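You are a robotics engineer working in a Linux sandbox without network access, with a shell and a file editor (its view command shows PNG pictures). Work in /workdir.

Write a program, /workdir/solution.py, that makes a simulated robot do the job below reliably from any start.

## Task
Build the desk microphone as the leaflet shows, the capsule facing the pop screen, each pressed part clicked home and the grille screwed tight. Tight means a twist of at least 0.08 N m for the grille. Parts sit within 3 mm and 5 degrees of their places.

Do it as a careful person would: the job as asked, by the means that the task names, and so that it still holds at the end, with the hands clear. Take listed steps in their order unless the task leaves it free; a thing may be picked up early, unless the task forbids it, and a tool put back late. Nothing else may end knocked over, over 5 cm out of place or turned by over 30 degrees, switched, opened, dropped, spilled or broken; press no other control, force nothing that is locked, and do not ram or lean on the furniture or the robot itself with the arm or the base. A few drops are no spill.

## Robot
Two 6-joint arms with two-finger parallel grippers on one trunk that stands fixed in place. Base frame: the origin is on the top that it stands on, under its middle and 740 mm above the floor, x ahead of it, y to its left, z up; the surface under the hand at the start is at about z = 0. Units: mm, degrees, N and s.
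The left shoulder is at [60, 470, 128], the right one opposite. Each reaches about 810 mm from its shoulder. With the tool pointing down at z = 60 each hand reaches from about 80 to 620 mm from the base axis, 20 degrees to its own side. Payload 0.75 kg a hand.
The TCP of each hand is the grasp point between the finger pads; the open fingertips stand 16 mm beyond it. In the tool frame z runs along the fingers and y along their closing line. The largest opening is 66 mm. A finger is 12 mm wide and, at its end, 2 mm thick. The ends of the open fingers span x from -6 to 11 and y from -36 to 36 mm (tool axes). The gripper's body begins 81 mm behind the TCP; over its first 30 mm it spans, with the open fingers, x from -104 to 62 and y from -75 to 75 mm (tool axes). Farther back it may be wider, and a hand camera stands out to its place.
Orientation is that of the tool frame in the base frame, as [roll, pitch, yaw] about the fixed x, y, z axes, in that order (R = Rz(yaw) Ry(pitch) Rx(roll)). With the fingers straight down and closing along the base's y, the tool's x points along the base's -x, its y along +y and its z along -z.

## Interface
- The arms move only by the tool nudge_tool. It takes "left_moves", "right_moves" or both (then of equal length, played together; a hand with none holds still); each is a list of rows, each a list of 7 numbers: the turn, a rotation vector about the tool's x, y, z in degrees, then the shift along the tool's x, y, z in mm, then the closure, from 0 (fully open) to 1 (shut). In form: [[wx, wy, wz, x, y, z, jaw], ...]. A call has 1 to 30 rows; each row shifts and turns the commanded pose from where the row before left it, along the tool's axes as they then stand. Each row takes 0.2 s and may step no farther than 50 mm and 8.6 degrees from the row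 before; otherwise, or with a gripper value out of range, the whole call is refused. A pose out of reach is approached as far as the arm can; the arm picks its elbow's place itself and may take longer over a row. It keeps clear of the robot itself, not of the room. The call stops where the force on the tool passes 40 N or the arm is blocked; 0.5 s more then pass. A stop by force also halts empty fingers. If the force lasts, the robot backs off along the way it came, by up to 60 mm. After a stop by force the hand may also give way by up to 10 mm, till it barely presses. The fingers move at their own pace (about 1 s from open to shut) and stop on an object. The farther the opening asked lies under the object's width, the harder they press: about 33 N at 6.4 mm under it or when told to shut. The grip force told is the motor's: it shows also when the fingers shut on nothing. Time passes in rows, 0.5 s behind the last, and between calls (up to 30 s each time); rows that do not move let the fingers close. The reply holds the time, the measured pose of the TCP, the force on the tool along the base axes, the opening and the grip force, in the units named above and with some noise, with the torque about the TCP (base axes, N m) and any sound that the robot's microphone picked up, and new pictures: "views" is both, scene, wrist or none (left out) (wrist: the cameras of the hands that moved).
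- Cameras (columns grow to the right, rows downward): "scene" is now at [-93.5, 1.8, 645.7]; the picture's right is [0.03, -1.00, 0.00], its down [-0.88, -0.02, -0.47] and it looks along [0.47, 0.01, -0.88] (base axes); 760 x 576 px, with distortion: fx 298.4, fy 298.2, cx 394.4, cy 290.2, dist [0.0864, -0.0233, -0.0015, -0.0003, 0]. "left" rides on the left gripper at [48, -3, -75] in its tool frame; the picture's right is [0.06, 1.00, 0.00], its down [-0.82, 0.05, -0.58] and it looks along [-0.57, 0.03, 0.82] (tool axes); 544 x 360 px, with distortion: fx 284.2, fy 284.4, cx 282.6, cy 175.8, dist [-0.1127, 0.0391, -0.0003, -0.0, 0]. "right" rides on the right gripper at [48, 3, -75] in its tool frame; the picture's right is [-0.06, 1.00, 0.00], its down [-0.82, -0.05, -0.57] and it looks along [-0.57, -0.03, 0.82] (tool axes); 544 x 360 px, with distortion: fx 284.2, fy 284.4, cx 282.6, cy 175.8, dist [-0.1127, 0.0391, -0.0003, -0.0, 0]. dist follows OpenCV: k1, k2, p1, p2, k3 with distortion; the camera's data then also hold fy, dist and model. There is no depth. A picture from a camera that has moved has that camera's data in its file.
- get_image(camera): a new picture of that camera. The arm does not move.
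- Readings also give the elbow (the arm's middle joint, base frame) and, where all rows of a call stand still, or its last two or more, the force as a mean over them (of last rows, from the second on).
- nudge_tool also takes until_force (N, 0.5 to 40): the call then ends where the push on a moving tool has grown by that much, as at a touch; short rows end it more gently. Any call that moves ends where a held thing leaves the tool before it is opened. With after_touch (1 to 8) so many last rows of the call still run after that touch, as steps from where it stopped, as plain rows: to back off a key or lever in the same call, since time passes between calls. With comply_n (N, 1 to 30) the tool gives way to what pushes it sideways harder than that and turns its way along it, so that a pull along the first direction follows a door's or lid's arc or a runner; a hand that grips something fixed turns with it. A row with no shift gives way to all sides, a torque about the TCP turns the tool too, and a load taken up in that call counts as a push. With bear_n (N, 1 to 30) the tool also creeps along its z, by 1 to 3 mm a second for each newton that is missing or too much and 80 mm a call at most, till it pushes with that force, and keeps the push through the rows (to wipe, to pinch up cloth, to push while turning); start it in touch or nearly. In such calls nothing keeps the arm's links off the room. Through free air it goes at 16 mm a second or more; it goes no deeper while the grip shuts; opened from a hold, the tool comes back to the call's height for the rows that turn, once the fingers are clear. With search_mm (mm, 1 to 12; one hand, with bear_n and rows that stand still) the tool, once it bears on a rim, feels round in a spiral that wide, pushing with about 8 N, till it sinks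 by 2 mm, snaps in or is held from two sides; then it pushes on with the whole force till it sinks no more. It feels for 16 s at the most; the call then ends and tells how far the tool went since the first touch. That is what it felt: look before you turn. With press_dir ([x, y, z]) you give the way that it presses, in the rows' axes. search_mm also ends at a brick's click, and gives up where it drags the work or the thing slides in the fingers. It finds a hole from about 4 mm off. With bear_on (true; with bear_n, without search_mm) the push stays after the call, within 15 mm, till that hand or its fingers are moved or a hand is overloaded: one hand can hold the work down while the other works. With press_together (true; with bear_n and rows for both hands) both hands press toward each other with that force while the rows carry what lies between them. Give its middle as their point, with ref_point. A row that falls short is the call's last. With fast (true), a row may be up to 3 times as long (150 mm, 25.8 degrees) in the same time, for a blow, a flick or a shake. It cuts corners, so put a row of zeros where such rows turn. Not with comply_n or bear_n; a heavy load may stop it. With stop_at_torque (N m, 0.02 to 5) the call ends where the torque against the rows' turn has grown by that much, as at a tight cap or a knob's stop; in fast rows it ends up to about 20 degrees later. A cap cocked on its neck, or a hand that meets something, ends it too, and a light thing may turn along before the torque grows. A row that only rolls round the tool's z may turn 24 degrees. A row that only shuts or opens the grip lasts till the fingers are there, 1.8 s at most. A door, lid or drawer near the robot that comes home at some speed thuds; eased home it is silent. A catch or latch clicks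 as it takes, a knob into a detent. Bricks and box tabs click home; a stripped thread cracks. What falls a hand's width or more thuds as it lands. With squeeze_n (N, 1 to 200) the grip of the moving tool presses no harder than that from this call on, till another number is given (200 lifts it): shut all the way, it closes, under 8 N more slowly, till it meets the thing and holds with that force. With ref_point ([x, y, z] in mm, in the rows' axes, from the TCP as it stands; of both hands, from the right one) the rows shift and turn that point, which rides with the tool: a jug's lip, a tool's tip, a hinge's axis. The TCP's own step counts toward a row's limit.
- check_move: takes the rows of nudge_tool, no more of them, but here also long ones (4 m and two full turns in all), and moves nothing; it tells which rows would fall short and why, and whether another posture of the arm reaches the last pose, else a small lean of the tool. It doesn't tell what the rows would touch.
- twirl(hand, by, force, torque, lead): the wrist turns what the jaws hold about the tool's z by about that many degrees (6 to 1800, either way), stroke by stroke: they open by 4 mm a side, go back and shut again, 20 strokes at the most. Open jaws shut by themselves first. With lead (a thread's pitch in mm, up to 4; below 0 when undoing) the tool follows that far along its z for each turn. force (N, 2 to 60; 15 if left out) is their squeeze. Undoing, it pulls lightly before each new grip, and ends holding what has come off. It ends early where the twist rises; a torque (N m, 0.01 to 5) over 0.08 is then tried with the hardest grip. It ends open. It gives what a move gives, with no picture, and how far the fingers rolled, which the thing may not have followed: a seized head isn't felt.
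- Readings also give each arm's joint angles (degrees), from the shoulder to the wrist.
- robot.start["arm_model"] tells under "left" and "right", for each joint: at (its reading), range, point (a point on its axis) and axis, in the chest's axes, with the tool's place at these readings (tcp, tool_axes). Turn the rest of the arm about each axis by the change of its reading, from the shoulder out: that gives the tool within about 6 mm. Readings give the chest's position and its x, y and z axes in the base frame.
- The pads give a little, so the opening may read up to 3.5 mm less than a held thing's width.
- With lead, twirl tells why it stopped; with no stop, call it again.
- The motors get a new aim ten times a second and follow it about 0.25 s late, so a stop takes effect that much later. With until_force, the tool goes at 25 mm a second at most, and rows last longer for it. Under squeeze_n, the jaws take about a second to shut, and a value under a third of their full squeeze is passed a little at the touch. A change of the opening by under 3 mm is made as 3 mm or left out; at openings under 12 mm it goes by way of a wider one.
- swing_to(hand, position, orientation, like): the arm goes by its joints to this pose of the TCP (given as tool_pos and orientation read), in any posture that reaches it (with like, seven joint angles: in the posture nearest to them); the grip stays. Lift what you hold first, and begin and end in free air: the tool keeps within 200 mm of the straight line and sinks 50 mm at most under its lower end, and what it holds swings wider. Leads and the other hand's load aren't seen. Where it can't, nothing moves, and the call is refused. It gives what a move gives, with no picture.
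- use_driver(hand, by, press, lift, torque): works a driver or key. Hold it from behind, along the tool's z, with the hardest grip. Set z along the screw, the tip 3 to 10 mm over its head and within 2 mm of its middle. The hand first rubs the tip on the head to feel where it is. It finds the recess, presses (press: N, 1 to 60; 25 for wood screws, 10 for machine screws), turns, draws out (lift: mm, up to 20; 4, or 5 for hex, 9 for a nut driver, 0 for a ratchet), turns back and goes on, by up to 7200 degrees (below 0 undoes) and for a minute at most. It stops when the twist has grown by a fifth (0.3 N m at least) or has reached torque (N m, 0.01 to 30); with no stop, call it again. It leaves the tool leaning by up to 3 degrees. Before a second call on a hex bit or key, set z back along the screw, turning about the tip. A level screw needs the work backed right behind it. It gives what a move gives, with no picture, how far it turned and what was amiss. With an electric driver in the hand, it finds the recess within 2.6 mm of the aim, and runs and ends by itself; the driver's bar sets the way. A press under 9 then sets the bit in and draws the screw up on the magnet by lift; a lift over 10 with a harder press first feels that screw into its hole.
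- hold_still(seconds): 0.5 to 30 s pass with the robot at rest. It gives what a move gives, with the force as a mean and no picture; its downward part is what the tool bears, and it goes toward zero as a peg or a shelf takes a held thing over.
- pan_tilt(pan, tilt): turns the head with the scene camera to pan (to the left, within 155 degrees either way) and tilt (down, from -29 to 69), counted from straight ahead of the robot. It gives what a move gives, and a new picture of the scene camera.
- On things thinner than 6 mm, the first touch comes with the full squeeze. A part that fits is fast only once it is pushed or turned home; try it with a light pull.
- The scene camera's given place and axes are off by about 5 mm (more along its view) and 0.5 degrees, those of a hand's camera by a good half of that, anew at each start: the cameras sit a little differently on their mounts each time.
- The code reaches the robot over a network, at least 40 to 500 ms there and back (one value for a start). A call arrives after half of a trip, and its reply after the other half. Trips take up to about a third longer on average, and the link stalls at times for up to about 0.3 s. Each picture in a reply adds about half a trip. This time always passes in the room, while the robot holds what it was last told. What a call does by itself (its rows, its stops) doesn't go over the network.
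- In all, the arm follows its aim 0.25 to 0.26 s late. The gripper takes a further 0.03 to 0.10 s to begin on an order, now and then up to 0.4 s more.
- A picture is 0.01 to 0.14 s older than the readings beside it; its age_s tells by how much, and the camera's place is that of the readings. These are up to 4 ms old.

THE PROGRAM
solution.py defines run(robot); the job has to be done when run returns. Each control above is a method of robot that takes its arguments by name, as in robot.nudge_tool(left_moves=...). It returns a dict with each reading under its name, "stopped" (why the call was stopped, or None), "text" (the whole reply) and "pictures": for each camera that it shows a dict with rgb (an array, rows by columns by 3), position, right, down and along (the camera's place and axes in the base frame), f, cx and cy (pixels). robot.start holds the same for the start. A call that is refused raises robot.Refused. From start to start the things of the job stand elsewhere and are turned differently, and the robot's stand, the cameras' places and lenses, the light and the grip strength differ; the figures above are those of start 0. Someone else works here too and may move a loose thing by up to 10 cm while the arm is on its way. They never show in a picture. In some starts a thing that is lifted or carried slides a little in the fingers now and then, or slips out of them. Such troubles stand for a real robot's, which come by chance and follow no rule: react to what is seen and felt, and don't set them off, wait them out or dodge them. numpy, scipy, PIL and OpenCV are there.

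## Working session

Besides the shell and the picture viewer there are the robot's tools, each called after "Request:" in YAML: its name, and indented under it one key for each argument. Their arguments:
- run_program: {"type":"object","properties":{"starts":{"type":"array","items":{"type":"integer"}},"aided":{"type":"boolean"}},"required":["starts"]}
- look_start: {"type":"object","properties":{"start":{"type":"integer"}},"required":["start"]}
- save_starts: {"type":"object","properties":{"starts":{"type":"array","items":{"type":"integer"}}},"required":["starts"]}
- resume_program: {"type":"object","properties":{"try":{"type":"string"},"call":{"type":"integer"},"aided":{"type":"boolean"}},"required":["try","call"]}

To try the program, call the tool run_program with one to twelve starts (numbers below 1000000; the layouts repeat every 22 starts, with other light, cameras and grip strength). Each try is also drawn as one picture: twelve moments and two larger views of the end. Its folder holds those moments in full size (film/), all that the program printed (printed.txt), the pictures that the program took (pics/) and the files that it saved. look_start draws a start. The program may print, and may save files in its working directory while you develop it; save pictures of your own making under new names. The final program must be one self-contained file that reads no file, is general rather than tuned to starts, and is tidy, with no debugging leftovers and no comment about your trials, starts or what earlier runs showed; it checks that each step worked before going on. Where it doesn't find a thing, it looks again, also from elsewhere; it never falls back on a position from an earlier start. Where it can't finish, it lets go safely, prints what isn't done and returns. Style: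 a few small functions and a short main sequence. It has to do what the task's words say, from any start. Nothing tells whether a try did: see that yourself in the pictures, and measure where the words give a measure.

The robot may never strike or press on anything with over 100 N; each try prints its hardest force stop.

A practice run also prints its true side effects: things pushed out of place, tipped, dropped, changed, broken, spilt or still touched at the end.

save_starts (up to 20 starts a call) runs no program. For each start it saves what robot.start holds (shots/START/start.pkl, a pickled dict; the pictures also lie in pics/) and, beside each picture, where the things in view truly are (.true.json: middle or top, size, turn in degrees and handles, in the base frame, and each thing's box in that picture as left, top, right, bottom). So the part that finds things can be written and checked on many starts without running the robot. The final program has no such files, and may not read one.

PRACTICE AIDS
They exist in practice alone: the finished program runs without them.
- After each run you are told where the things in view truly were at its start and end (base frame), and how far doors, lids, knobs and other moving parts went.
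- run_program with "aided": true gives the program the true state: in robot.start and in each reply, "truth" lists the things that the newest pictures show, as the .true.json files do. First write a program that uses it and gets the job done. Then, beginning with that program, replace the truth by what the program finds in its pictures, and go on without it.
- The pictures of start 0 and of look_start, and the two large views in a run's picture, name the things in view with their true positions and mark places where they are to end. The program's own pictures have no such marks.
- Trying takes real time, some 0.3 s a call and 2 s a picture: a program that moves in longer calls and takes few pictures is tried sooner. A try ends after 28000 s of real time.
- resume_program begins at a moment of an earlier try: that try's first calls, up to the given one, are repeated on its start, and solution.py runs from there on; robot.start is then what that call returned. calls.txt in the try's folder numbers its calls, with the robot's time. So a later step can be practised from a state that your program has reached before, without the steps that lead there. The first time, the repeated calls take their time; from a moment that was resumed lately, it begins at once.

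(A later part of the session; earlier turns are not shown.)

```bash
cd /workdir; cat src/10_geometry.py src/20_shapes.py src/30_pictures.py
```

```text
"""Builds the desk microphone from its leaflet.

Things are found by fitting their outlines to the pictures. Every fit also calibrates the arms,
whose readings are some degrees off. Lengths are in mm, angles in degrees, poses are 4 x 4 matrices.
"""
import itertools
import re
from dataclasses import dataclass

import cv2
import numpy as np
from scipy.sparse.csgraph import dijkstra
from scipy.spatial.transform import Rotation


class Trouble(Exception):
    """A step did not work; the text tells how."""


# ---------------------------------------------------------------- poses

X, Y, Z = np.eye(3)


def unit(v):
    v = np.asarray(v, float)
    return v / np.maximum(np.linalg.norm(v, axis=-1, keepdims=True), 1e-9)


def pose(place=(0, 0, 0), axes=np.eye(3)):
    T = np.eye(4)
    T[:3, :3], T[:3, 3] = axes, place
    return T


def shift(x=0, y=0, z=0):
    return pose((x, y, z))


def turn(axis, degrees):
    """The turn about X, Y or Z; an array of angles gives an array of poses."""
    i, j = (np.argmax(axis) + np.array([1, 2])) % 3
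    a = np.radians(degrees)
    T = np.zeros(np.shape(a) + (4, 4)) + np.eye(4)
    T[..., i, i], T[..., i, j], T[..., j, i], T[..., j, j] = np.cos(a), -np.sin(a), np.sin(a), np.cos(a)
    return T


def twist(v):
    """The pose given by a rotation vector and a shift."""
    return pose(v[3:], Rotation.from_rotvec(v[:3], degrees=True).as_matrix())


def untwist(T):
    return np.r_[Rotation.from_matrix(T[:3, :3]).as_rotvec(degrees=True), T[:3, 3]]


def inv(T):
    return np.linalg.inv(T)


def between(A, B):
    """The twist that leads from A to B, in the axes of A."""
    return untwist(inv(A) @ B)


def apply(T, points):
    return np.asarray(points) @ np.swapaxes(T[..., :3, :3], -1, -2) + T[..., None, :3, 3]


def heading(v):
    return np.degrees(np.arctan2(v[1], v[0]))


def lean(T):
    """How far the z axis of a pose is from upright."""
    return np.degrees(np.arccos(np.clip(T[..., 2, 2], -1, 1)))


# ---------------------------------------------------------------- shapes

class Solid:
    """A cylinder (size: diameter) or a box (size: two sides) that reaches from z0 to z1 in its frame.

    bevel rounds its edges, bore opens a round hole in its top, and with z0 = z1 it is a mere mark on a
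    surface. weight, crease and base tell how well its outline, its inner edges and its lower edge show.
    """

    def __init__(self, size, z0, z1, frame=np.eye(4), bevel=0.4, bore=0, weight=1.0, crease=1.0, base=1.0):
        self.round = np.isscalar(size)
        self.half = np.r_[np.broadcast_to(size, 2), z1 - z0] / 2
        self.frame = frame @ shift(z=(z0 + z1) / 2)
        self.mark = z0 == z1
        self.bevel = 0 if self.mark else bevel
        self.bore, self.weight, self.crease, self.base = bore, weight, crease, base
        self.edges = self.rims() if self.round else self.box_edges()

    def moved(self, T):
        twin = object.__new__(Solid)
        twin.__dict__ = dict(self.__dict__, frame=T @ self.frame)
        return twin

    @staticmethod
    def spots(half):
        """Evenly spread places along an edge."""
        n = int(np.clip(round(half / 1.2), 3, 30))
        return half * np.linspace(-1, 1, 2 * n + 1)[1::2, None]

    @staticmethod
    def pack(edges):
        """Rows of points, tangents and the normals of the two faces that meet there."""
        return np.concatenate([np.stack(np.broadcast_arrays(*edge)) for edge in edges], 1)

    def rims(self):
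        r, _, h = self.half - self.bevel
        out = turn(Z, np.linspace(0, 360, 12 + 2 * int(r), endpoint=False))[:, :3, 0]
        along = np.cross(Z, out)
        edges = [(r * out + up * h * Z, along, up * Z, out) for up in ((1,) if self.mark else (1, -1))]
        if self.bore:
            edges.append((self.bore / 2 * out + h * Z, along, Z, unit(Z - out)))
        return self.pack(edges)

    def box_edges(self):
        h, E = self.half - self.bevel, np.eye(3)
        return self.pack([(self.spots(h[i]) * E[i] + a * h[j] * E[j] + b * h[k] * E[k], E[i], b * E[k], a * E[j])
                          for i, j, k in ((0, 1, 2), (1, 0, 2), (2, 0, 1)) for a in (1, -1) for b in (1, -1)
                          if not self.mark or (k == 2 and b == 1)])

    def corners(self):
        """Points that span the solid, in its frame."""
        if self.round:
            return np.vstack([turn(Z, np.arange(0, 360, 30))[:, :3, :3] @ (self.half * [1, 0, up]) for up in (1, -1)])
        return self.half * np.array(list(itertools.product((1, -1), repeat=3)))

    def limbs(self, eye):
        """The two lines where the side of a cylinder turns away from the eye."""
        r, _, h = self.half - self.bevel
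        wide = np.degrees(np.arccos(self.half[0] / max(np.hypot(*eye[:2]), self.half[0])))
        return self.pack([(r * out + self.spots(0.9 * h) * Z, Z, out, out)
                          for out in turn(Z, heading(eye) + np.array([wide, -wide]))[:, :3, 0]])

    def outline(self, eye):
        """Points on the edges as the eye sees them, with their tangents and weights."""
        eye = (eye - self.frame[:3, 3]) @ self.frame[:3, :3]
        p, t, a, b = np.hstack([self.edges, self.limbs(eye)]) if self.round and not self.mark else self.edges
        sight = unit(eye - p)
        fa, fb = (a * sight).sum(1), (b * sight).sum(1)
        limb, crease = (a == b).all(1), (fa > 0) & (fb > 0)
        bulge = np.where((crease | limb)[:, None], a + b, a * abs(fb)[:, None] + b * abs(fa)[:, None])
        w = np.where(crease, self.crease * np.clip(4 * np.minimum(fa, fb), 0, 1), (fa > 0) | (fb > 0))
        w = np.where(limb, np.clip(4 * np.hypot(sight[:, 0], sight[:, 1]) - 0.4, 0, 1), w)
        w = (fa > 0.15) if self.mark else w * np.where(a[:, 2] < 0, self.base, 1)
        return apply(self.frame, p + self.bevel * unit(bulge)), t @ self.frame[:3, :3].T, self.weight * w

    def hides(self, points, eye, grow=-0.4):
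        """Which of the points lie behind this solid."""
        if self.mark:
            return np.zeros(len(points), bool)
        o, d = (eye - self.frame[:3, 3]) @ self.frame[:3, :3], (points - eye) @ self.frame[:3, :3] + 1e-9
        h = self.half + grow
        ends = np.sort([(-h - o) / d, (h - o) / d], 0)
        near, far = ends[0].max(1), ends[1].min(1)
        if self.round:
            a, b = (d[:, :2] ** 2).sum(1), d[:, :2] @ o[:2]
            root = np.sqrt(np.maximum(b * b - a * (o[:2] @ o[:2] - h[0] ** 2), 0))
            near, far = np.maximum(near, (-b - root) / a), np.minimum(far, (-b + root) / a)
        entry, end = (np.linalg.norm(o[:2] + d[:, :2] * k, axis=1) for k in (near[:, None], 1))
        return (near < far) & (near < 1) & (far > 0) & (np.maximum(entry, end) >= self.bore / 2 - grow * (self.bore > 0))

    def distance(self, points):
        """Signed distance of points from this solid."""
        p = abs((points - self.frame[:3, 3]) @ self.frame[:3, :3])
        if self.round:
            p = np.stack([np.hypot(p[..., 0], p[..., 1]), p[..., 2]], -1)
        p = p - self.half[-p.shape[-1]:]
        return np.linalg.norm(np.maximum(p, 0), axis=-1) + np.minimum(p.max(-1), 0)


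class Wire:
    """Straight edges that always show, each given by its ends."""

    def __init__(self, lines):
        self.points = np.concatenate([np.linspace(a, b, 18)[1:-1] for a, b in lines])
        self.tangents = np.repeat([unit(b - a) for a, b in lines], 16, 0)

    def outline(self, eye):
        return self.points, self.tangents, np.ones(len(self.points))

    def hides(self, points, eye):
        return np.zeros(len(points), bool)


def moved(shape, T):
    return [solid.moved(T) for solid in shape]


def outline(shape, eye):
    """The edges of a list of solids; what they hide of each other has no weight."""
    lines = [solid.outline(eye) for solid in shape]
    owner = np.repeat(np.arange(len(shape)), [len(line[0]) for line in lines])
    p, t, w = (np.concatenate(column) for column in zip(*lines))
    p, t, w, owner = p[w > 0], t[w > 0], w[w > 0], owner[w > 0]
    for k, solid in enumerate(shape):
        w = w * ((owner == k) | ~solid.hides(p, eye))
    return p, t, w


# ---------------------------------------------------------------- pictures

SEEN, UNSEEN = 0.2, 0.3  # the share of an outline that has to lie on edges, and that of one out of view
FINGER = np.array([[17.4, 19.7, -25], [9.2, 2.1, 16], [9.2, 0, 16], [-0.5, 0, 16], [-22.7, 6.1, -45]])


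def finger_corners(opening):
    return [(FINGER + Y * opening / 2) * [1, side, 1] for side in (1, -1)]


class Picture:
    """One camera picture, with the means to fit shapes to its edges. Poses here are in the camera's frame."""

    def __init__(self, data):
        self.rgb = data['rgb']
        axes = Rotation.from_matrix(np.column_stack([data['right'], data['down'], data['along']])).as_matrix()
        self.camera = pose(data['position'], axes)
        self.lens = np.array([[data['f'], 0, data['cx']], [0, data['fy'], data['cy']], [0, 0, 1]])
        self.distortion = np.asarray(data['dist'], float)
        self.tone = np.sqrt(cv2.GaussianBlur(self.rgb.astype(np.float32), (0, 0), 0.7) + 4)
        self.light = cv2.GaussianBlur((self.rgb.astype(np.float32) / 255) ** 2.2, (0, 0), 0.7)
        self.free = np.ones(self.rgb.shape[:2], np.uint8)
        self.maps = None

    def project(self, points):
        k1, k2, p1, p2, k3 = self.distortion
        x, y = (points[..., :2] / np.maximum(points[..., 2:], 5)).T
        r = np.minimum(x * x + y * y, 2.5)
        g = 1 + r * (k1 + r * (k2 + r * k3))
        g += 2 * np.clip(p1 * y + p2 * x, -0.01, 0.01)
        bent = np.array([x * g + p2 * r, y * g + p1 * r])
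        return bent.T * np.diag(self.lens)[:2] + self.lens[:2, 2]

    def rays(self, pixels):
        xy = cv2.undistortPoints(np.asarray(pixels, float).reshape(-1, 1, 2), self.lens, self.distortion)[:, 0]
        return np.c_[xy, np.ones(len(xy))]

    def shows(self, pixels):
        u, v = np.round(pixels).astype(int).T
        height, width = self.free.shape
        return (u.clip(3, width - 4) == u) & (v.clip(3, height - 4) == v) & (self.free[v % height, u % width] > 0)

    def mask_fingers(self, hand, opening):
        for corners, aside in zip(finger_corners(opening), (2000, -2000)):
            uv = self.project(apply(hand, corners))
            out = uv[1] + 1.6 * (uv[0] - uv[1])
            shade = np.int32([[out, *uv[1:4], uv[3] + 1.6 * (uv[4] - uv[3]), [aside, 900], [aside, out[1]]]])
            cv2.fillPoly(self.free, shade, 0)
            cv2.polylines(self.free, shade, True, 0, 7)

    def silhouette(self, shape, T):
        mask = np.zeros_like(self.free)
        for solid in shape:
            corners = apply(T @ solid.frame, solid.corners())
            if corners[:, 2].max() > 20:
                cv2.fillConvexPoly(mask, cv2.convexHull(self.project(corners).round().astype(np.int32)), 1)
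        return mask

    def tints(self, bare):
        """For each pixel: how much lighter, redder and bluer it is than the bare pixels, and the first squared."""
        logs = np.log(self.tone ** 2 + 4)
        red, green, blue = np.moveaxis(logs - np.median(logs[bare], 0), 2, 0)
        light = (red + green + blue) / 3
        return np.dstack([light, red - green, blue - green, light ** 2])

    def trace(self, shape, T, cover=()):
        """The edge points that should show, with their pixels, normals and weights."""
        eye = inv(T)[:3, 3]
        p, t, w = outline(shape, eye)
        seen = apply(T, p)
        for solid in cover:
            w = w * ~solid.hides(seen, np.zeros(3), 1.0)
        uv = self.project(seen)
        normal = unit(self.project(apply(T, p + 0.1 * t)) - uv)[:, ::-1] * [1, -1]
        keep = (w > 0.02) & self.shows(uv) & (seen[:, 2] > 20)
        return p[keep], uv[keep], normal[keep], w[keep]

    def nearest_edges(self, uv, normal, spread):
        """For each pixel, how far along its normal the likeliest edge lies and how clear it is.

        Edges are chosen by tone, so that dark ones count, and placed by light, so that blur does not move them.
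        """
        reach = np.ceil(2.5 * spread) + 2.5
        steps = np.arange(-reach, reach + 0.01, 0.5)
        across = np.array([-1.2, 0, 1.2])[:, None] * (normal[:, ::-1] * [1, -1])[:, None, None]
        at = (uv[:, None, None] + steps[:, None, None] * normal[:, None, None] + across).reshape(len(uv), -1, 2)
        slopes = []
        for image in (self.tone, self.light):
            line = cv2.remap(image, at.astype(np.float32), None, cv2.INTER_LINEAR, borderMode=cv2.BORDER_REPLICATE)
            line = line.reshape(len(uv), -1, 3, 3).mean(2)
            change = line[:, 2:] - line[:, :-2]
            slope = np.sqrt(change.mean(2) ** 2 + 3 * change.var(2))
            slopes.append((slope[:, :-2], slope[:, 1:-1], slope[:, 2:]))
        rows, steps = np.arange(len(uv)), steps[2:-2]
        a, b, c = slopes[0]
        merit = ((b >= a) & (b > c)) * np.sqrt(np.maximum(b - 0.04, 0)) * np.exp(-0.5 * (steps / spread) ** 2)
        chosen = merit.argmax(1)
        clear = (merit.max(1) > 0) * (1 - 0.04 / (b[rows, chosen] ** 2 + 0.04))
        a, b, c = slopes[1]
        nearness = ((b >= a) & (b > c)) * np.maximum(1.6 - abs(steps - steps[chosen, None]), 0)
        peak = rows, nearness.argmax(1)
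        exact = steps[peak[1]] + (a - c)[peak] / 4 / np.minimum((a - 2 * b + c)[peak], -1e-9)
        return np.where(nearness.max(1) > 0, exact, steps[chosen]), clear

    def edge_maps(self):
        """How much each pixel looks like an edge, for twelve directions."""
        if self.maps is None:
            tone = cv2.GaussianBlur(self.tone, (0, 0), 0.8)
            gx, gy = (cv2.Sobel(tone, cv2.CV_32F, k, 1 - k, scale=1 / 8) for k in (1, 0))
            xx, xy, yy = (gx * gx).mean(2), (gx * gy).mean(2), (gy * gy).mean(2)
            slopes = np.sqrt([abs(xx * c * c + 2 * xy * c * s + yy * s * s)
                              for c, s in np.float32(turn(Z, np.arange(0, 180, 15))[:, :2, 0])])
            maps = np.tanh(np.maximum(slopes - np.roll(slopes, 6, 0), 0) / 0.2)
            self.maps = np.where(self.free > 0, maps, np.float32(0.15))
        return self.maps

    def votes(self, shape, T, reach, cover=()):
        """How well the outline matches when shifted by up to reach pixels, and its middle pixel."""
        _, uv, normal, w = self.trace(shape, T, cover)
        size = 2 * reach + 1
        total = np.zeros((size, size), np.float32)
        if len(uv) < 10:
            return total, self.lens[:2, 2]
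        maps, (height, width) = self.edge_maps(), self.free.shape
        for (u, v), k, weight in zip(np.round(uv).astype(int) - reach, np.round(heading(normal.T) / 15) % 12, w):
            patch = maps[int(k), max(v, 0):v + size, max(u, 0):u + size]
            total[max(-v, 0):height - v, max(-u, 0):width - u] += np.float32(weight) * (patch - np.float32(0.15))
        return total / w.sum(), uv.mean(0)

    def slide(self, shape, T, reach, cover=()):
        """The best shift of the whole outline across the picture: its score and the pose."""
        votes, middle = self.votes(shape, T, reach, cover)
        step = np.array(np.unravel_index(votes.argmax(), votes.shape))[::-1] - reach
        a, b = unit(self.rays([middle, middle + step]))
        return votes.max(), twist(np.r_[np.degrees(np.cross(a, b)), 0, 0, 0]) @ T

    def motion(self, T, points):
        """How the pixels of the points move with each of the six twists of T."""
        nudged = [points + 0.01 * np.radians(np.cross(axis, points)) for axis in np.eye(3)]
        nudged += [points + 0.01 * axis for axis in np.eye(3)]
        return np.stack([self.project(apply(T, p)) - self.project(apply(T, points)) for p in nudged], -1) / 0.01

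    def refine(self, shape, T, prior, covariance, spreads=(4, 3, 2, 1.5, 1.2, 1.2), cover=()):
        """Draws the outline onto the edges: the share that found one, the pose and its covariance.

        Where little of the outline is in view, the share tends to UNSEEN.
        """
        known = inv(covariance)
        for spread in spreads:
            p, uv, normal, weight = self.trace(shape, T, cover)
            if len(p) < 10:
                return UNSEEN, prior, covariance
            offset, clear = self.nearest_edges(uv, normal, spread)
            J, strayed, step = np.einsum('ni,nij->nj', normal, self.motion(T, p)), between(prior, T), np.zeros(6)
            for _ in range(5):
                w = weight * clear / (1 + ((offset - J @ step) / (0.6 * spread)) ** 2) ** 2
                H = J.T * w @ J / 4 + known
                step = np.linalg.solve(H, J.T * w @ offset / 4 - known @ strayed)
            T = T @ twist(step)
        return (w.sum() + 10 * UNSEEN) / (weight.sum() + 10), T, inv(H)

    def fit(self, shape, prior, covariance, cover=(), tries=40):
        """Searches all the poses that the covariance allows; gives what refine gives."""
        points = self.trace(shape, prior, cover)[0]
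        if len(points) < 10:
            return UNSEEN, prior, covariance
        motion = self.motion(prior, points)
        blur = np.sqrt(np.einsum('nij,jk,nik->ni', motion, covariance, motion).max())
        starts = [prior]
        if blur > 1.5:
            draws = np.random.default_rng(0).multivariate_normal(np.zeros(6), covariance, min(tries, int(3 * blur)))
            middle = motion.mean(0)
            draws -= draws @ middle.T @ inv(middle @ covariance @ middle.T) @ middle @ covariance
            slid = [self.slide(shape, prior @ twist(v), int(min(3 * blur + 2, 110)), cover) for v in (0 * draws[0], *draws)]
            starts += [T for _, T in sorted(slid, key=lambda s: -s[0])[:4]]
        fits = [self.refine(shape, T, prior, covariance, cover=cover) for T in starts]
        return max(fits, key=lambda f: f[0] - 0.002 * between(prior, f[1]) @ inv(covariance) @ between(prior, f[1]))
```

```bash
cd /workdir; cat src/40_parts.py src/50_belief.py
```

```text
# ---------------------------------------------------------------- the things of the job

PAD = np.array([3.0, 0, 9])  # the middle of the finger pads in the tool frame
TIP = np.array([4.5, 0, 12.3])  # where they take hold of something that lies flat
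END = np.array([4.4, 0, 16])  # the end of the shut fingers
WIDEST, SPARE = 66, 16  # how far the fingers open, and how much wider than a part
ANY_TURN = np.arange(0, 360, 15)
HALF_TURN = np.array([0, 180])
ANY_SIDE = range(0, 180, 15)
UPRIGHT, SLANTED, FLAT = (0, 15, -15, 30, -30), (45, -45, 55, -55), (65, -65, 75, -75, 90, -90)
POST, SHAFT, SOCKET = shift(35, 0), shift(-12, -32), shift(-60, 0)
PLATE = 18  # the height of the foot's plate


@dataclass(eq=False)
class Grasp:
    pose: np.ndarray  # of the tool, in the frame of the part
    width: float
    cost: float = 0

    @property
    def opening(self):
        return min(self.width + SPARE, WIDEST) if self.width else 0


def pinches(lowest, width, tilts=UPRIGHT, sides=(0,), frame=np.eye(4), cost=0, at=PAD):
    """Grasps across a part's axis whose fingertips stay above lowest."""
    return [Grasp(frame @ shift(z=lowest + 7 * np.cos(np.radians(t)) + 6.5 * abs(np.sin(np.radians(t))))
                  @ turn(Z, side) @ turn(Y, 180 + t) @ shift(*-at), width, cost + (abs(t) - abs(tilts[0])) / 25)
            for side in sides for t in tilts]


def rim_pinches(tilts, rolls=(0,)):
    """Grasps across the capsule's disc, which lies flat at first."""
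    return [Grasp(shift(z=28.8) @ turn(X, roll) @ turn(Y, 180 + way * t) @ shift(*-TIP), 32)
            for t in tilts for roll in rolls for way in (1, -1)]


def overturned(height):
    return shift(z=height) @ turn(X, 180)


@dataclass(eq=False)
class Thing:
    """Something on the bench. Its frame has z up, as it stands in the finished microphone."""
    name: str
    shape: list
    turns: np.ndarray  # the turns about z that leave it the same
    tint: tuple  # how much lighter, redder and bluer than the table it looks, and how patchy
    tips: tuple = (0,)  # by how much it can be tipped over and rest on the table, the usual way first
    seat: np.ndarray = None  # its pose on the foot
    depth: float = 0  # how far it slides onto its seat
    above: float = 0  # how much higher it has to pass on its way there
    clicks: bool = False
    screws: bool = False
    grasps: list = ()  # for putting it in place
    spare: list = ()  # for turning it over
    squeeze: float = 200
    play: float = 4  # how far above its seat it may stand until it is pressed or screwed home
    berth: np.ndarray = None  # its pose in the rack, if it comes there

    # what is found out about it
    home: bool = False  # whether it was heard to click or felt to be tight
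    fitted: tuple = ()  # the solids of the parts that it bears
    laid: tuple = ()  # the tip in which it was laid down
    astray: bool = False  # whether it may have fallen, any way up
    not_at: tuple = ()  # places where it only seemed to be
    score: float = 0  # how well it showed from the head
    rest: np.ndarray = None  # its pose relative to its spot
    spot: object = None  # x, y, yaw, and how far it is raised and leans

    def pose(self):
        x, y, yaw, z, *leaning = self.spot.value
        return shift(x, y, z) @ turn(Z, yaw) @ twist([*leaning, 0, 0, 0, 0]) @ self.rest

    def solids(self):
        return [*self.shape, *self.fitted]

    def points(self):
        return np.vstack([apply(solid.frame, solid.corners()) for solid in self.shape])

    def plainness(self):
        """A key to sort by: colourful things are easier to find than grey ones, and large ones than small ones."""
        return np.abs(self.tint[:3]).sum() < 0.4, -np.ptp(self.points(), axis=0).prod()

    def turn_shows(self, tip):
        """Whether its turn about its own axis is known well enough when it is tipped over by so much."""
        return tip < 30 or 0 not in self.tips or len(self.turns) > 2

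    def resting(self, tip):
        """Its pose on the table, tipped over by so much, with its middle over the origin."""
        points = apply(turn(Y, tip), self.points())
        return shift(-(points[:, 0].min() + points[:, 0].max()) / 2, 0, -points[:, 2].min() * (tip != 0)) @ turn(Y, tip)


def make_foot():
    return Thing('foot', [
        Solid((180.3, 110.3), 2.2, 19, bevel=5, crease=0), Solid(12, 19, 59.7, POST, weight=0.5, base=0),
        Solid((8.1, 8.1), 59.7, 73.7, POST, base=0), Solid(10.9, 19, 20.3, SHAFT, weight=0.5),
        Solid(5.9, 20.3, 29, SHAFT, weight=0.5, base=0), Solid((18.1, 18.1), 19, 33.6, SOCKET, weight=0.7, base=0.3),
        Solid((9.2, 9.2), 33.6, 33.6, SOCKET)], np.array([0]), (-0.75, -0.05, 0.1, 0.2))


def make_rack():
    return Thing('rack', [Solid((150, 60), 0, 20)], HALF_TURN, (-0.2, 0.2, -0.25, 0.25))


def make_leaflet():
    sheet = shift(0, -96) @ turn(X, -27)
    return Thing('leaflet', [Solid((420, 4), 0, 297, sheet, crease=0),
                             Solid((110, 68), 2, 2, sheet @ shift(140, 0, 44) @ turn(X, 90), weight=0.5)],
                 np.array([0]), (0.1, 0, 0, 0.6))


def make_parts():
    """The parts in the order of the leaflet."""
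    disc = shift(z=28.8) @ turn(Y, 90)
    return [
        Thing('gain knob', [Solid(22.5, 0, 17.4, crease=0), Solid(18.3, 17.4, 17.4)], ANY_TURN, (-0.05, 0.1, -0.3, 0.25), (0, 90, 180),
              SHAFT @ shift(z=20.2), depth=9, clicks=True, grasps=pinches(3, 23),
              spare=pinches(1.5, 23, SLANTED + FLAT) + pinches(1.5, 23, SLANTED, frame=overturned(17.4))),
        Thing('stem tube', [Solid(22, 0, 29.6, bore=13.1)], ANY_TURN, (-0.35, 0, 0, 0.3), (0, 90), POST @ shift(z=18), depth=56,
              grasps=pinches(10, 22), spare=pinches(9, 22, SLANTED + FLAT)),
        Thing('rubber damper', [Solid(38, 0, 12.2, bore=13.1)], ANY_TURN, (-0.45, 0.75, -0.1, 0.3), (0, 90), POST @ shift(z=47.3), depth=26.7,
              grasps=pinches(1.5, 38), spare=pinches(1.5, 38, SLANTED + FLAT), squeeze=11),
        Thing('bottom cup', [Solid(49.9, 0, 7.8), Solid(43, 7.8, 24.5, base=0.3), Solid(39.9, 26, 26),
                             Solid((2.3, 27), 24.7, 24.7, weight=2.5)], HALF_TURN, (-0.1, -0.03, 0.04, 0.25), (0, 101, 180),
              POST @ shift(z=60), depth=14, clicks=True, grasps=pinches(10, 43, sides=ANY_SIDE),
              spare=pinches(9.5, 43, SLANTED + FLAT, ANY_SIDE) + pinches(12, 50, SLANTED, ANY_SIDE, overturned(26))),
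        Thing('circuit board', [Solid((1.6, 26), 0, 63, bevel=0.2, crease=0.3), Solid((11.7, 17.7), 36, 54, crease=0.5)],
              HALF_TURN, (-0.6, 0.4, -0.2, 0.3), (88,), POST @ shift(z=78), depth=8, clicks=True, berth=shift(-55, 0, 6.2),
              grasps=pinches(39, 12, sides=(90,)) + pinches(38, 26, UPRIGHT + SLANTED + FLAT, cost=3, at=TIP)),
        Thing('brass band', [Solid(53.1, 0, 10.3, bore=44)], ANY_TURN, (-0.5, 0.08, -0.25, 0.25), (0, 90), POST @ shift(z=68), depth=18, above=56,
              grasps=pinches(1.5, 53), spare=pinches(1.5, 53, SLANTED + FLAT)),
        Thing('body sleeve', [Solid(49.9, 0, 63.5, bore=43.9)], ANY_TURN, (-0.8, -0.6, 0.13, 0.5), (0, 90), POST @ shift(z=78), depth=8, above=56,
              grasps=pinches(38, 50), spare=pinches(26, 50, SLANTED + FLAT)),
        Thing('capsule deck', [Solid(43, 0, 6.5, weight=0.3), Solid(50.3, 6.5, 16), Solid(41.7, 16, 23.3, base=0.3),
                               Solid((4.8, 13), 23, 23, weight=5)], HALF_TURN, (-1.05, 0, 0.07, 0.25), (0, 90, 180),
              POST @ shift(z=135), depth=7, clicks=True, grasps=pinches(7, 50, sides=ANY_SIDE),
              spare=pinches(4, 50, SLANTED + FLAT, ANY_SIDE) + pinches(4, 50, SLANTED, ANY_SIDE, overturned(23.3))),
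        Thing('capsule', [Solid(31.8, -6.1, 6.1, disc, crease=0.5), Solid((11.9, 17.9), 7.1, 13.8, crease=0.5),
                          Solid((4.2, 12), 0, 7.1, crease=0.5), Solid(24.6, 6.1, 6.1, disc, weight=0.5),
                          Solid(24.6, 6.1, 6.1, disc @ turn(Y, 180), weight=0.5)], HALF_TURN, (-0.25, 0.15, -0.55, 0.3), (90,),
              POST @ shift(z=151.3), depth=7, clicks=True,
              grasps=rim_pinches((45, 60, 75)), spare=rim_pinches((75, 90, 105, 120), (0, 25, -25, 50, -50))),
        Thing('grille', [Solid(50, -13.2, 0, turn(X, 180), bore=42), Solid(49, 1, 65, bevel=14.5, crease=0, base=0)],
              ANY_TURN, (-0.2, 0, 0.03, 0.45), (90, 0), POST @ shift(z=151), depth=10, above=38, play=6.5, screws=True,
              grasps=pinches(24, 49, UPRIGHT + SLANTED + FLAT)),
        Thing('pop screen', [Solid((8, 8), 0, 14), Solid((13.8, 13.8), 14, 43.6, crease=0.4),
                             Solid(6.9, 43.6, 114, base=0),
                             Solid(92.5, -4.5, 4.5, shift(z=159.4) @ turn(Y, 90), bevel=4.5, crease=0)], HALF_TURN, (-0.8, -0.03, 0.1, 0.3), (91,),
              SOCKET @ shift(z=19.6), depth=14, clicks=True, berth=shift(50, 0, 6.2),
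              grasps=pinches(26, 14, SLANTED + FLAT, (0, 90)) + pinches(26, 14, SLANTED + FLAT, cost=3, at=TIP)
              + [grasp for z in (47, 67, 87) for grasp in pinches(z, 7, SLANTED + FLAT, ANY_SIDE, cost=z / 20)])]


# ---------------------------------------------------------------- what is known, and how well

class Belief:
    """One Kalman filter over the errors of the arms and the spots of the things."""

    NOISE = np.diag(np.array([0.15, 0.15, 0.1, 0.25, 0.25, 0.3]) ** 2)

    def __init__(self):
        self.mean, self.covariance = np.zeros(0), np.zeros((0, 0))

    def unknown(self, value, sigma):
        index = len(self.mean) + np.arange(len(sigma))
        self.mean = np.r_[self.mean, value]
        self.covariance = np.pad(self.covariance, (0, len(sigma)))
        self.covariance[index, index] = np.square(sigma)
        return Unknown(self, index)

    def predict(self, model, unknowns):
        """The pose that model() gives, how it depends on the unknowns, and its covariance."""
        T, J = model(), np.zeros((6, len(self.mean)))
        for k in np.concatenate([u.index for u in unknowns]):
            self.mean[k] += 0.01
            J[:, k] = between(T, model()) / 0.01
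            self.mean[k] -= 0.01
        return T, J, J @ self.covariance @ J.T + self.NOISE

    def learn(self, model, unknowns, seen, covariance):
        """Takes in that the predicted pose, sharpened by a picture, has become seen."""
        before = self.mean.copy()
        for _ in range(3):
            T, J, S = self.predict(model, unknowns)
            gain = self.covariance @ J.T @ inv(S)
            self.mean = before + gain @ (between(T, seen) + J @ (self.mean - before))
        self.covariance = self.covariance - gain @ (S - covariance) @ gain.T


class Unknown:
    def __init__(self, belief, index):
        self.belief, self.index = belief, index

    @property
    def value(self):
        return self.belief.mean[self.index]

    @property
    def sigma(self):
        return np.sqrt(self.belief.covariance[self.index, self.index])

    def reset(self, value, sigma):
        self.belief.mean[self.index] = value
        self.belief.covariance[self.index] = self.belief.covariance[:, self.index] = 0
        self.loosen(sigma)

    def loosen(self, sigma):
        self.belief.covariance[self.index, self.index] += np.square(sigma)
```

```bash
cd /workdir; cat src/60_arm.py src/70_bench.py
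```

```text
# ---------------------------------------------------------------- an arm

UPPER_ARM, FOREARM, HAND = np.array([59.6, 0, 300]), 300, 199.8
LOWEST, HIGHEST = np.array([-165, -98, 22, -168, 12, -168]), np.array([165, 66, 172, 168, 121, 168])
PARKED = np.array([0, -14, 90, 0, 104, 0.0])
PLAY = np.array([0.16, 0.9, 0.35, 0.08, 0.25, 0.2])  # how far friction keeps a moving joint behind its command
STIFFNESS = np.array([300, 300, 300, 60, 120, 60])  # N m per radian
LIGHT, HARD = 9, 33  # N: the push that slides a part on, and the one that clicks it home
MOUNTS = {'left': [-28.07, -26.48, 83.6, 48, -3, -75], 'right': [-26.9, -28.55, 90.16, 48, 3, -75]}
FINGER_BALLS = np.array([[1.5, 1, 15, 1], [7.5, 1, 15, 1], [4, 2.5, 9, 4], [3, 4.5, 0, 7], [2, 9, -18, 11],
                         [0, 14, -42, 17], [0, 17, -66, 20]])
HAND_BALLS = np.array([[0, -55, -100, 24], [0, -20, -102, 26], [0, 20, -102, 26], [0, 55, -100, 24],
                       [46, -9, -90, 17], [46, 9, -90, 17], [-48, 0, -112, 24], [-78, 0, -116, 26],
                       [-102, 0, -120, 26], [0, 0, -135, 36], [0, 0, -170, 33], [0, 0, -200, 33]])


class Arm:
    """Moves one arm by its joints. Poses are true ones: the readings corrected by the calibration."""

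    def __init__(self, robot, side, belief):
        self.robot, self.side, self.sign = robot, side, {'left': -1, 'right': 1}[side]
        self.shoulder = np.array([60, -470 * self.sign, 128.0])
        self.offsets = belief.unknown(np.zeros(6), [2, 2, 2.5, 4, 4, 4])
        self.flange = belief.unknown([0, 0, 0, -1, 0, -1], [0.3, 0.3, 0.3, 0.7, 0.5, 0.7])
        self.mount = twist(np.array(MOUNTS[side]))
        self.jaw, self.slack, self.clicked = 0.0, np.zeros(6), False  # slack: the command less the reading
        self.load, self.held, self.width = None, None, 0  # what it holds, its pose in the tool and its width
        self.read(robot.start)

    # kinematics

    def links(self, joints):
        """The frames of the forearm and of the tool."""
        q1, q2, q3, q4, q5, q6 = np.moveaxis(joints * [self.sign, 1, 1, self.sign, 1, self.sign], -1, 0)
        forearm = pose(self.shoulder) @ turn(Z, q1) @ turn(Y, q2) @ pose(UPPER_ARM) @ turn(Y, q3)
        return forearm, forearm @ shift(z=FOREARM) @ turn(Z, q4) @ turn(Y, q5) @ turn(Z, q6) @ shift(z=HAND)

    def angles(self, T):
        """The inverse of links, with the elbow up and the wrist bent down."""
        x, y, z = np.moveaxis(T[..., :3, 3] - HAND * T[..., :3, 2] - self.shoulder, -1, 0)
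        upper, far, crank = np.linalg.norm(UPPER_ARM), np.sqrt(x * x + y * y + z * z), heading(UPPER_ARM[::-2])
        elbow = np.arccos(np.clip((far ** 2 - upper ** 2 - FOREARM ** 2) / (2 * upper * FOREARM), -1, 1))
        q1, q3 = heading((x, y)), np.degrees(elbow) + crank
        q2 = heading((z, np.hypot(x, y))) - heading((upper + FOREARM * np.cos(elbow), FOREARM * np.sin(elbow))) - crank
        M = np.moveaxis(turn(Y, -q2 - q3) @ turn(Z, -q1) @ T, (-2, -1), (0, 1))
        q4, q5, q6 = heading(M[:, 2]), np.degrees(np.arccos(M[2, 2].clip(-1, 1))), heading((-M[2, 0], M[2, 1]))
        return np.stack([self.sign * q1, q2, q3, self.sign * q4, q5, self.sign * q6], -1)

    def tool(self, joints=None):
        return self.links((self.joints if joints is None else joints) + self.offsets.value)[1] @ twist(self.flange.value)

    def camera(self):
        return self.tool() @ self.mount

    def solve(self, T):
        return self.angles(T @ inv(twist(self.flange.value))) - self.offsets.value

    def strain(self, joints):
        """A cost that grows toward the joints' limits and is infinite beyond them."""
        room = np.minimum(joints - LOWEST, HIGHEST - joints)
        room[..., 2] = np.minimum(room[..., 2], room[..., 2] + self.offsets.value[2])
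        cost = (np.maximum(1 - room / 20, 0) ** 2).sum(-1) * 3 + (joints[..., 3] / 70) ** 2 + (joints[..., 5] / 200) ** 2
        wrist = apply(self.links(joints)[0], [FOREARM * Z])[..., 0, :] - self.shoulder
        ahead = (wrist * turn(Z, self.sign * joints[..., 0])[..., :3, 0]).sum(-1)
        return np.where((room.min(-1) > 0) & (ahead > 70), cost, np.inf)

    def balls(self, joints, opening, load=np.zeros((0, 3))):
        """Centres and radii of balls that fill the arm and cover the points of its load."""
        fingers = FINGER_BALLS + [0, opening / 2, 0, 0]
        hand = np.vstack([fingers, fingers * [1, -1, 1, 1], HAND_BALLS, np.c_[load, np.zeros(len(load))]])
        forearm = apply(self.links(joints + self.offsets.value)[0], np.outer(np.arange(0, FOREARM, 43), Z))
        return np.concatenate([apply(self.tool(joints), hand[:, :3]), forearm], -2), np.r_[hand[:, 3], [35] * 7]

    def lever(self, point):
        """How a point that rides with the tool moves with each joint, in mm per degree."""
        here = apply(self.tool(), [point])
        return (apply(self.tool(self.joints + 0.01 * np.eye(6)), [point]) - here)[:, 0].T / 0.01

    # readings and moves

    def read(self, reply):
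        axes = Rotation.from_euler('xyz', reply[self.side + '_orientation'], degrees=True).as_matrix()
        self.joints = self.angles(pose(reply[self.side + '_tool_pos'], axes))
        self.force = np.array(reply[self.side + '_contact_force'])
        self.opening, self.reply = reply[self.side + '_opening'], reply
        self.clicked |= 'snap' in reply.get('heard', '')
        return reply

    def picture(self):
        self.command([self.joints + self.slack], views='wrist')
        picture = Picture(self.reply['pictures'][self.side])
        picture.camera = self.camera()
        picture.mask_fingers(inv(self.mount), self.opening)
        return picture

    def find_mount(self):
        """Places the camera by the edges of the fingers in its picture."""
        picture = Picture(self.robot.start['pictures'][self.side])
        edges = [Wire([(c[k], c[k + 1]) for c in finger_corners(self.opening) for k in (0, 2, 3)])]
        prior, covariance = inv(self.mount), np.diag(np.array([0.3, 0.3, 0.3, 4, 4, 4]) ** 2)
        fits = [picture.refine(edges, prior @ shift(*v), prior, covariance, (8, 5, 3, 2, 1.5))
                for v in itertools.product((-4, 0, 4), (-3, 0, 3), (-4, 0, 4))]
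        self.mount = inv(max(fits, key=lambda f: f[0])[1])

    def rows(self, commands):
        poses = self.links(np.array(commands))[1]
        return [[*between(a, b).tolist(), self.jaw] for a, b in zip(poses, poses[1:])]

    def barred(self, path):
        """The places on a path, from 0 to 1, where the robot says that it would fall short."""
        picks = np.linspace(len(path) - 1, 0, min(len(path), 30)).round().astype(int)[::-1]
        text = self.robot.check_move(**{self.side + '_moves': self.rows([self.joints + self.slack, *path[picks]])})['text']
        short = re.search(r'fall short: row ([\d, ]+)', text)
        return [int(row) / len(picks) for row in short[1].split(',')] if short else []

    def command(self, commands, **options):
        """Plays joint commands; tells whether they ran to their end."""
        path = [self.joints + self.slack]
        for goal in commands:
            path.extend(self.pace(path[-1], goal, 45))
        for k in range(0, len(path) - 1, 30):
            batch = path[k:k + 31]
            self.read(self.robot.nudge_tool(**{self.side + '_moves': self.rows(batch)}, **options))
            stopped = self.reply['stopped'] or 'out of reach' in self.reply['text']
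            self.slack = np.zeros(6) if stopped else batch[-1] - self.joints
            if self.load and ('left the tool' in str(stopped) or self.opening < 0.6 * self.width):
                part, self.load = self.load, None
                part.astray = True
                raise Trouble(f'the {part.name} slipped out of the fingers')
            if stopped:
                return False
        return True

    def follow(self, path):
        """Goes through free air along a path of joint angles, leading each joint by its play."""
        steps = np.diff([self.joints, *path], axis=0)
        leads, lead = [], self.slack.clip(-PLAY, PLAY)
        for step in steps:
            lead = np.where(abs(step) > 0.03, PLAY * np.sign(step), lead)
            leads.append(lead)
        before = self.joints
        if not self.command([self.joints + leads[0], *(np.array(path) + leads)]):
            raise Trouble(f'the {self.side} arm was stopped: {self.reply["stopped"] or "out of reach"}')
        ran = (abs(self.joints - before) > 0.3) & (abs(steps[-1]) > 0.1)
        self.slack = np.where(ran, lead, self.slack.clip(-PLAY, PLAY))

    def pace(self, a, b, step=36):
        """The joint angles on the way from a to b, a row apart."""
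        tools = self.links(np.linspace(a, b, 9))[1]
        turned, shifted = 8 * np.max([np.linalg.norm(between(A, B).reshape(2, 3), axis=1)
                                      for A, B in zip(tools, tools[1:])], 0)
        return np.linspace(a, b, int(max(5.5 * turned, shifted) / step) + 2)[1:]

    def line(self, target, step=12):
        """Moves the tool in a straight line."""
        start = self.tool()
        way = between(start, target)
        count = int(max(np.linalg.norm(way[:3]) / 4, np.linalg.norm(way[3:]) / step)) + 1
        path = self.solve(np.array([start @ twist(way * (k + 1) / count) for k in range(count)]))
        if abs(path - path.clip(LOWEST, HIGHEST)).max() > 5 or abs(np.diff([self.joints, *path], axis=0)).max() > 25:
            raise Trouble(f'the {self.side} arm does not reach far enough')
        self.follow(path)

    def settle(self, target, point=PAD, tolerance=0.6, away=Z):
        """Brings a point that rides with the tool to where the target pose has it.

        The joints stick, so every try backs away and comes in by the same stroke, aimed anew by the last miss.
        """
        goal = self.solve(target)
        back = self.solve(pose(10 * away) @ target) - goal
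        play = PLAY * np.where(back > -0.01, 1, -1)
        aim = goal - play
        for gain in (1, 0.6, 0.6, 0.5, 0.5, 0.5, 0.5, 0):
            stroke = [aim + share * back for share in (1, 0.5, 0.15, 0, 0)]
            if not self.command([self.joints + play, *[aim + back + 2.4 * play] * 2, *stroke]):
                raise Trouble(f'the {self.side} arm was stopped')
            miss = (apply(target, [point]) - apply(self.tool(), [point]))[0]
            miss -= 0.6 * (miss @ away) * away
            if np.linalg.norm(miss) < tolerance and np.linalg.norm(between(self.tool(), target)[:3]) < 1.5 * tolerance:
                return
            aim = aim + gain * (goal - self.joints)

    def press(self, point, depth, firm=-np.inf, beyond=5):
        """Lowers a point that rides with the tool by depth, or a little beyond, and gives what is left of depth.

        It ends at a click or at a light resistance, but within firm of the depth it pushes hard.
        """
        def height():
            return apply(self.tool(), [point])[0, 2]

        start, top = self.links(self.joints + self.slack)[1], height()
        sunk, push, step, self.clicked = 0, 0, 2.5, False
        for _ in range(50):
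            spent = push > (1.6 * HARD if depth - sunk < firm else LIGHT) or self.force[2] > HARD
            if spent or self.clicked or sunk > depth + beyond:
                break
            spring = np.degrees(np.degrees(self.lever(point)[2]) / 1000 * -push / STIFFNESS)
            if not self.command([self.angles(shift(z=-sunk - step) @ start) + spring]):
                break
            gained = top - height() - sunk
            sunk += gained
            push = push + 4 if gained < 0.35 * step else max(push - 2.5 * max(gained - step, 0), 0)
            step = np.clip(min(1.5 * gained, (depth - sunk) / 2), 2, 7)
        return depth - sunk

    def relax(self):
        """Takes the spring out of the joints, bit by bit as long as they still push."""
        for _ in range(8):
            if self.force[2] > 5:
                self.command([self.joints + self.slack * max(1 - 0.8 / (abs(self.slack).max() + 1e-6), 0)])
        self.slack = self.slack.clip(-PLAY, PLAY)
        self.command([self.joints])

    def grip(self, opening, **options):
        self.jaw = float(np.clip(1 - opening / WIDEST, 0, 1))
        self.read(self.robot.nudge_tool(**{self.side + '_moves': [[0] * 6 + [self.jaw]]}, **options))


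# ---------------------------------------------------------------- the bench

POLE = [Solid(116, 0, 14), Solid(92, 0, 82), Solid(44, 0, 700, shift(12) @ turn(Y, -15))]
BASE = [Solid(210, 0, 80), Solid(140, 80, 160)]
RAISES = np.array([[0, a, b, 0, -a - b, 0] for a in (0, -5, -12, -22, -36, -50) for b in (0, -10, -25, -45, 15, 35)])[1:]
LIFTS, RETREATS = np.array([(shift(z=up), shift(z=-back)) for up in (0, 40, 100, 200) for back in (0, 40, 100)][1:]).swapaxes(0, 1)


class Bench:
    """The two arms and all that stands between them."""

    def __init__(self, robot):
        self.robot, self.belief = robot, Belief()
        self.arms = [Arm(robot, side, self.belief) for side in ('left', 'right')]
        self.foot, self.rack, self.leaflet, self.parts = make_foot(), make_rack(), make_leaflet(), make_parts()
        self.loose = [self.foot, self.leaflet, self.rack, *sorted(self.parts, key=Thing.plainness)]
        self.standing = []  # the things whose places are known
        for thing in self.loose:
            thing.spot = self.belief.unknown(np.zeros(6), np.zeros(6))

    def put(self, thing, rest, spot, sigma):
        """Notes that a thing stands at a spot: x, y, yaw and, unless it lies flat on the table, lift and lean."""
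        thing.rest = rest
        thing.spot.reset([*spot, 0, 0, 0][:6], [*sigma, 0, 0, 0][:6])
        if thing not in self.standing:
            self.standing.append(thing)

    def place(self, thing, T, rest, sigma):
        """Notes that a thing was found at T, resting in that way."""
        spot = T @ inv(rest)
        free_turn = len(thing.turns) > 2 and abs(rest[2, 2]) > 0.9
        self.put(thing, rest, [*spot[:2, 3], heading(spot[:, 0]), spot[2, 3]], [sigma, sigma, 0 if free_turn else 4])

    def lose(self, part):
        """Notes that a part is not where it was thought to be, and may lie any way up."""
        part.astray = True
        if part in self.standing:
            self.standing.remove(part)

    def leave(self, thing, T):
        """Notes that a thing was let go at T."""
        middle = apply(T, thing.points()).mean(0)
        self.put(thing, shift(*-middle) @ T, [*middle[:2], 0, middle[2]], [1.5, 1.5, 1.5, 1.5, 2, 2])

    def join(self, part):
        """Notes that a part is now one with the foot."""
        self.loose.remove(part)
        self.standing.remove(part)
        self.foot.fitted += tuple(moved(part.shape, part.seat))

    def seat(self, part, T):
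        """Of the poses in which a part may sit on the foot, the nearest to T."""
        return min(part.seat @ turn(Z, part.turns), key=lambda seat: np.linalg.norm(between(self.foot.pose() @ seat, T)[:3]))

    def seated(self, part):
        """Whether a part stands on its seat, or so little above it as it does before it is made fast."""
        if part not in self.standing:
            return False
        miss = between(self.foot.pose() @ self.seat(part, part.pose()), part.pose())
        return np.linalg.norm(miss[:2]) < 6 and np.linalg.norm(miss[3:5]) < 4 and abs(miss[5]) < part.play + 1

    def holder(self):
        return next((arm for arm in self.arms if arm.load), None)

    def other(self, arm):
        return self.arms[arm is self.arms[0]]

    def fixed(self):
        return POLE + [solid for arm in self.arms for solid in moved(BASE, shift(*arm.shoulder[:2]))]

    def solids(self, skip=()):
        return [solid for thing in self.standing if thing not in skip
                for solid in moved(thing.solids(), thing.pose()) if not solid.mark]

    # keeping clear

    def clearance(self, arm, joints, opening, load=np.zeros((0, 3)), skip=(), tips=0):
        """The smallest gap between the arm and the things, for each of the postures.

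        The fingertips and the load count as that much farther from the table as tips says.
        """
        centres, radii = arm.balls(joints, opening, load)
        gap = centres[..., 2] + tips * (radii < 12)
        for solid in self.fixed() + self.solids(skip):
            gap = np.minimum(gap, solid.distance(centres))
        return (gap - radii).min(-1)

    def apart(self, arm, joints, opening, load=np.zeros((0, 3))):
        """The smallest gap between the arm in these postures and the other one as it stands."""
        other = self.other(arm)
        (a, ra), (b, rb) = arm.balls(joints, opening, load), other.balls(other.joints, other.opening)
        return (np.linalg.norm(a[..., None, :] - b, axis=-1) - ra[:, None] - rb).min((-1, -2))

    def route(self, arm, goal, margin=25):
        """A path of joint angles to the goal that keeps clear, by way of raised or drawn back postures where needed."""
        load = apply(arm.held, arm.load.points()) if arm.load else np.zeros((0, 3))
        ends = np.array([arm.joints, goal])

        def gaps(path):
            return np.minimum(self.clearance(arm, path, arm.opening, load), self.apart(arm, path, arm.opening, load))

        def clear(path):
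            away = np.linalg.norm(arm.tool(path)[:, None, :3, 3] - arm.tool(ends)[:, :3, 3], axis=-1)
            return gaps(path) >= np.minimum((tight + 0.15 * away).min(1), margin)

        tight = np.minimum(gaps(ends) - 1.5, margin)
        vias = np.vstack([PARKED, *(ends[:, None] + RAISES), *arm.solve(LIFTS @ arm.tool(ends)[:, None] @ RETREATS)])
        nodes = np.vstack([ends, vias[np.isfinite(arm.strain(vias)) & clear(vias)]])
        lengths, known, refusals = np.linalg.norm(nodes - nodes[:, None], axis=-1) + 5, set(), 0
        while refusals < 15:
            total, onward = dijkstra(lengths, indices=1, return_predecessors=True)
            if np.isinf(total[0]):
                break
            legs = [(0, onward[0])]
            while legs[-1][1] != 1:
                legs.append((legs[-1][1], onward[legs[-1][1]]))
            for a, b in sorted(set(legs) - known, key=min):
                if not clear(np.linspace(nodes[a], nodes[b], int(abs(nodes[a] - nodes[b]).max() / 1.5) + 2)).all():
                    break
                known.add((a, b))
            else:
                paths = [arm.pace(nodes[a], nodes[b]) for a, b in legs]
                path = np.vstack(paths)
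                barred = arm.barred(path)
                if not barred:
                    return path
                a, b = legs[np.searchsorted(np.cumsum([len(part) for part in paths]), barred[0] * len(path) - 0.5)]
                refusals += 1
            lengths[a, b] = lengths[b, a] = np.inf
        if margin > 8:
            return self.route(arm, goal, margin / 2)
        raise Trouble(f'the {arm.side} arm finds no clear way')

    def park(self, arm):
        if abs(arm.joints - PARKED)[:3].max() > 15:
            arm.follow(self.route(arm, PARKED))

    def go(self, arm, target, margin=25):
        self.park(self.other(arm))
        arm.follow(self.route(arm, arm.solve(target), margin))

    # looking

    def look(self, arm, thing, picture=None, needed=SEEN):
        """Fits a standing thing in the hand's picture and learns from it; tells whether it is there."""
        picture = picture or arm.picture()
        arm.offsets.loosen([0.03] * 6)
        unknowns = [arm.offsets, arm.flange, thing.spot]

        def model():
            return inv(arm.camera()) @ thing.pose()

        cover = moved(self.solids([thing]), inv(arm.camera()))
        cover += moved(arm.load.shape, inv(arm.mount) @ arm.held) if arm.load else []
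        prior, _, covariance = self.belief.predict(model, unknowns)
        quality, seen, covariance = picture.fit(thing.solids(), prior, covariance, cover)
        if quality < needed:
            return False
        self.belief.learn(model, unknowns, seen, covariance)
        return True

    def viewpoints(self, arm, point, distance, slopes, margin, skip=()):
        """Clear tool poses whose camera sees the point past the fingertips, the easiest first, with their costs."""
        sight = turn(Y, -16)[:3, 2] * distance + arm.mount[:3, 3]
        poses = np.array([pose(point) @ turn(Z, a) @ turn(Y, 106 + slope) @ pose(-sight)
                          for a in ANY_TURN for slope in slopes])
        joints = arm.solve(poses)
        cost = arm.strain(joints) + abs(joints - arm.joints).max(-1) / 60
        cost += np.where(self.clearance(arm, joints, arm.opening) < margin, np.inf, 0)
        sights = np.linspace((poses @ arm.mount)[:, :3, 3], point, 25)
        for solid in self.fixed() + self.solids(skip):
            cost += 3 * (solid.distance(sights).min(0) < 12)
        return [(cost[k], poses[k]) for k in np.argsort(cost) if np.isfinite(cost[k])]
```

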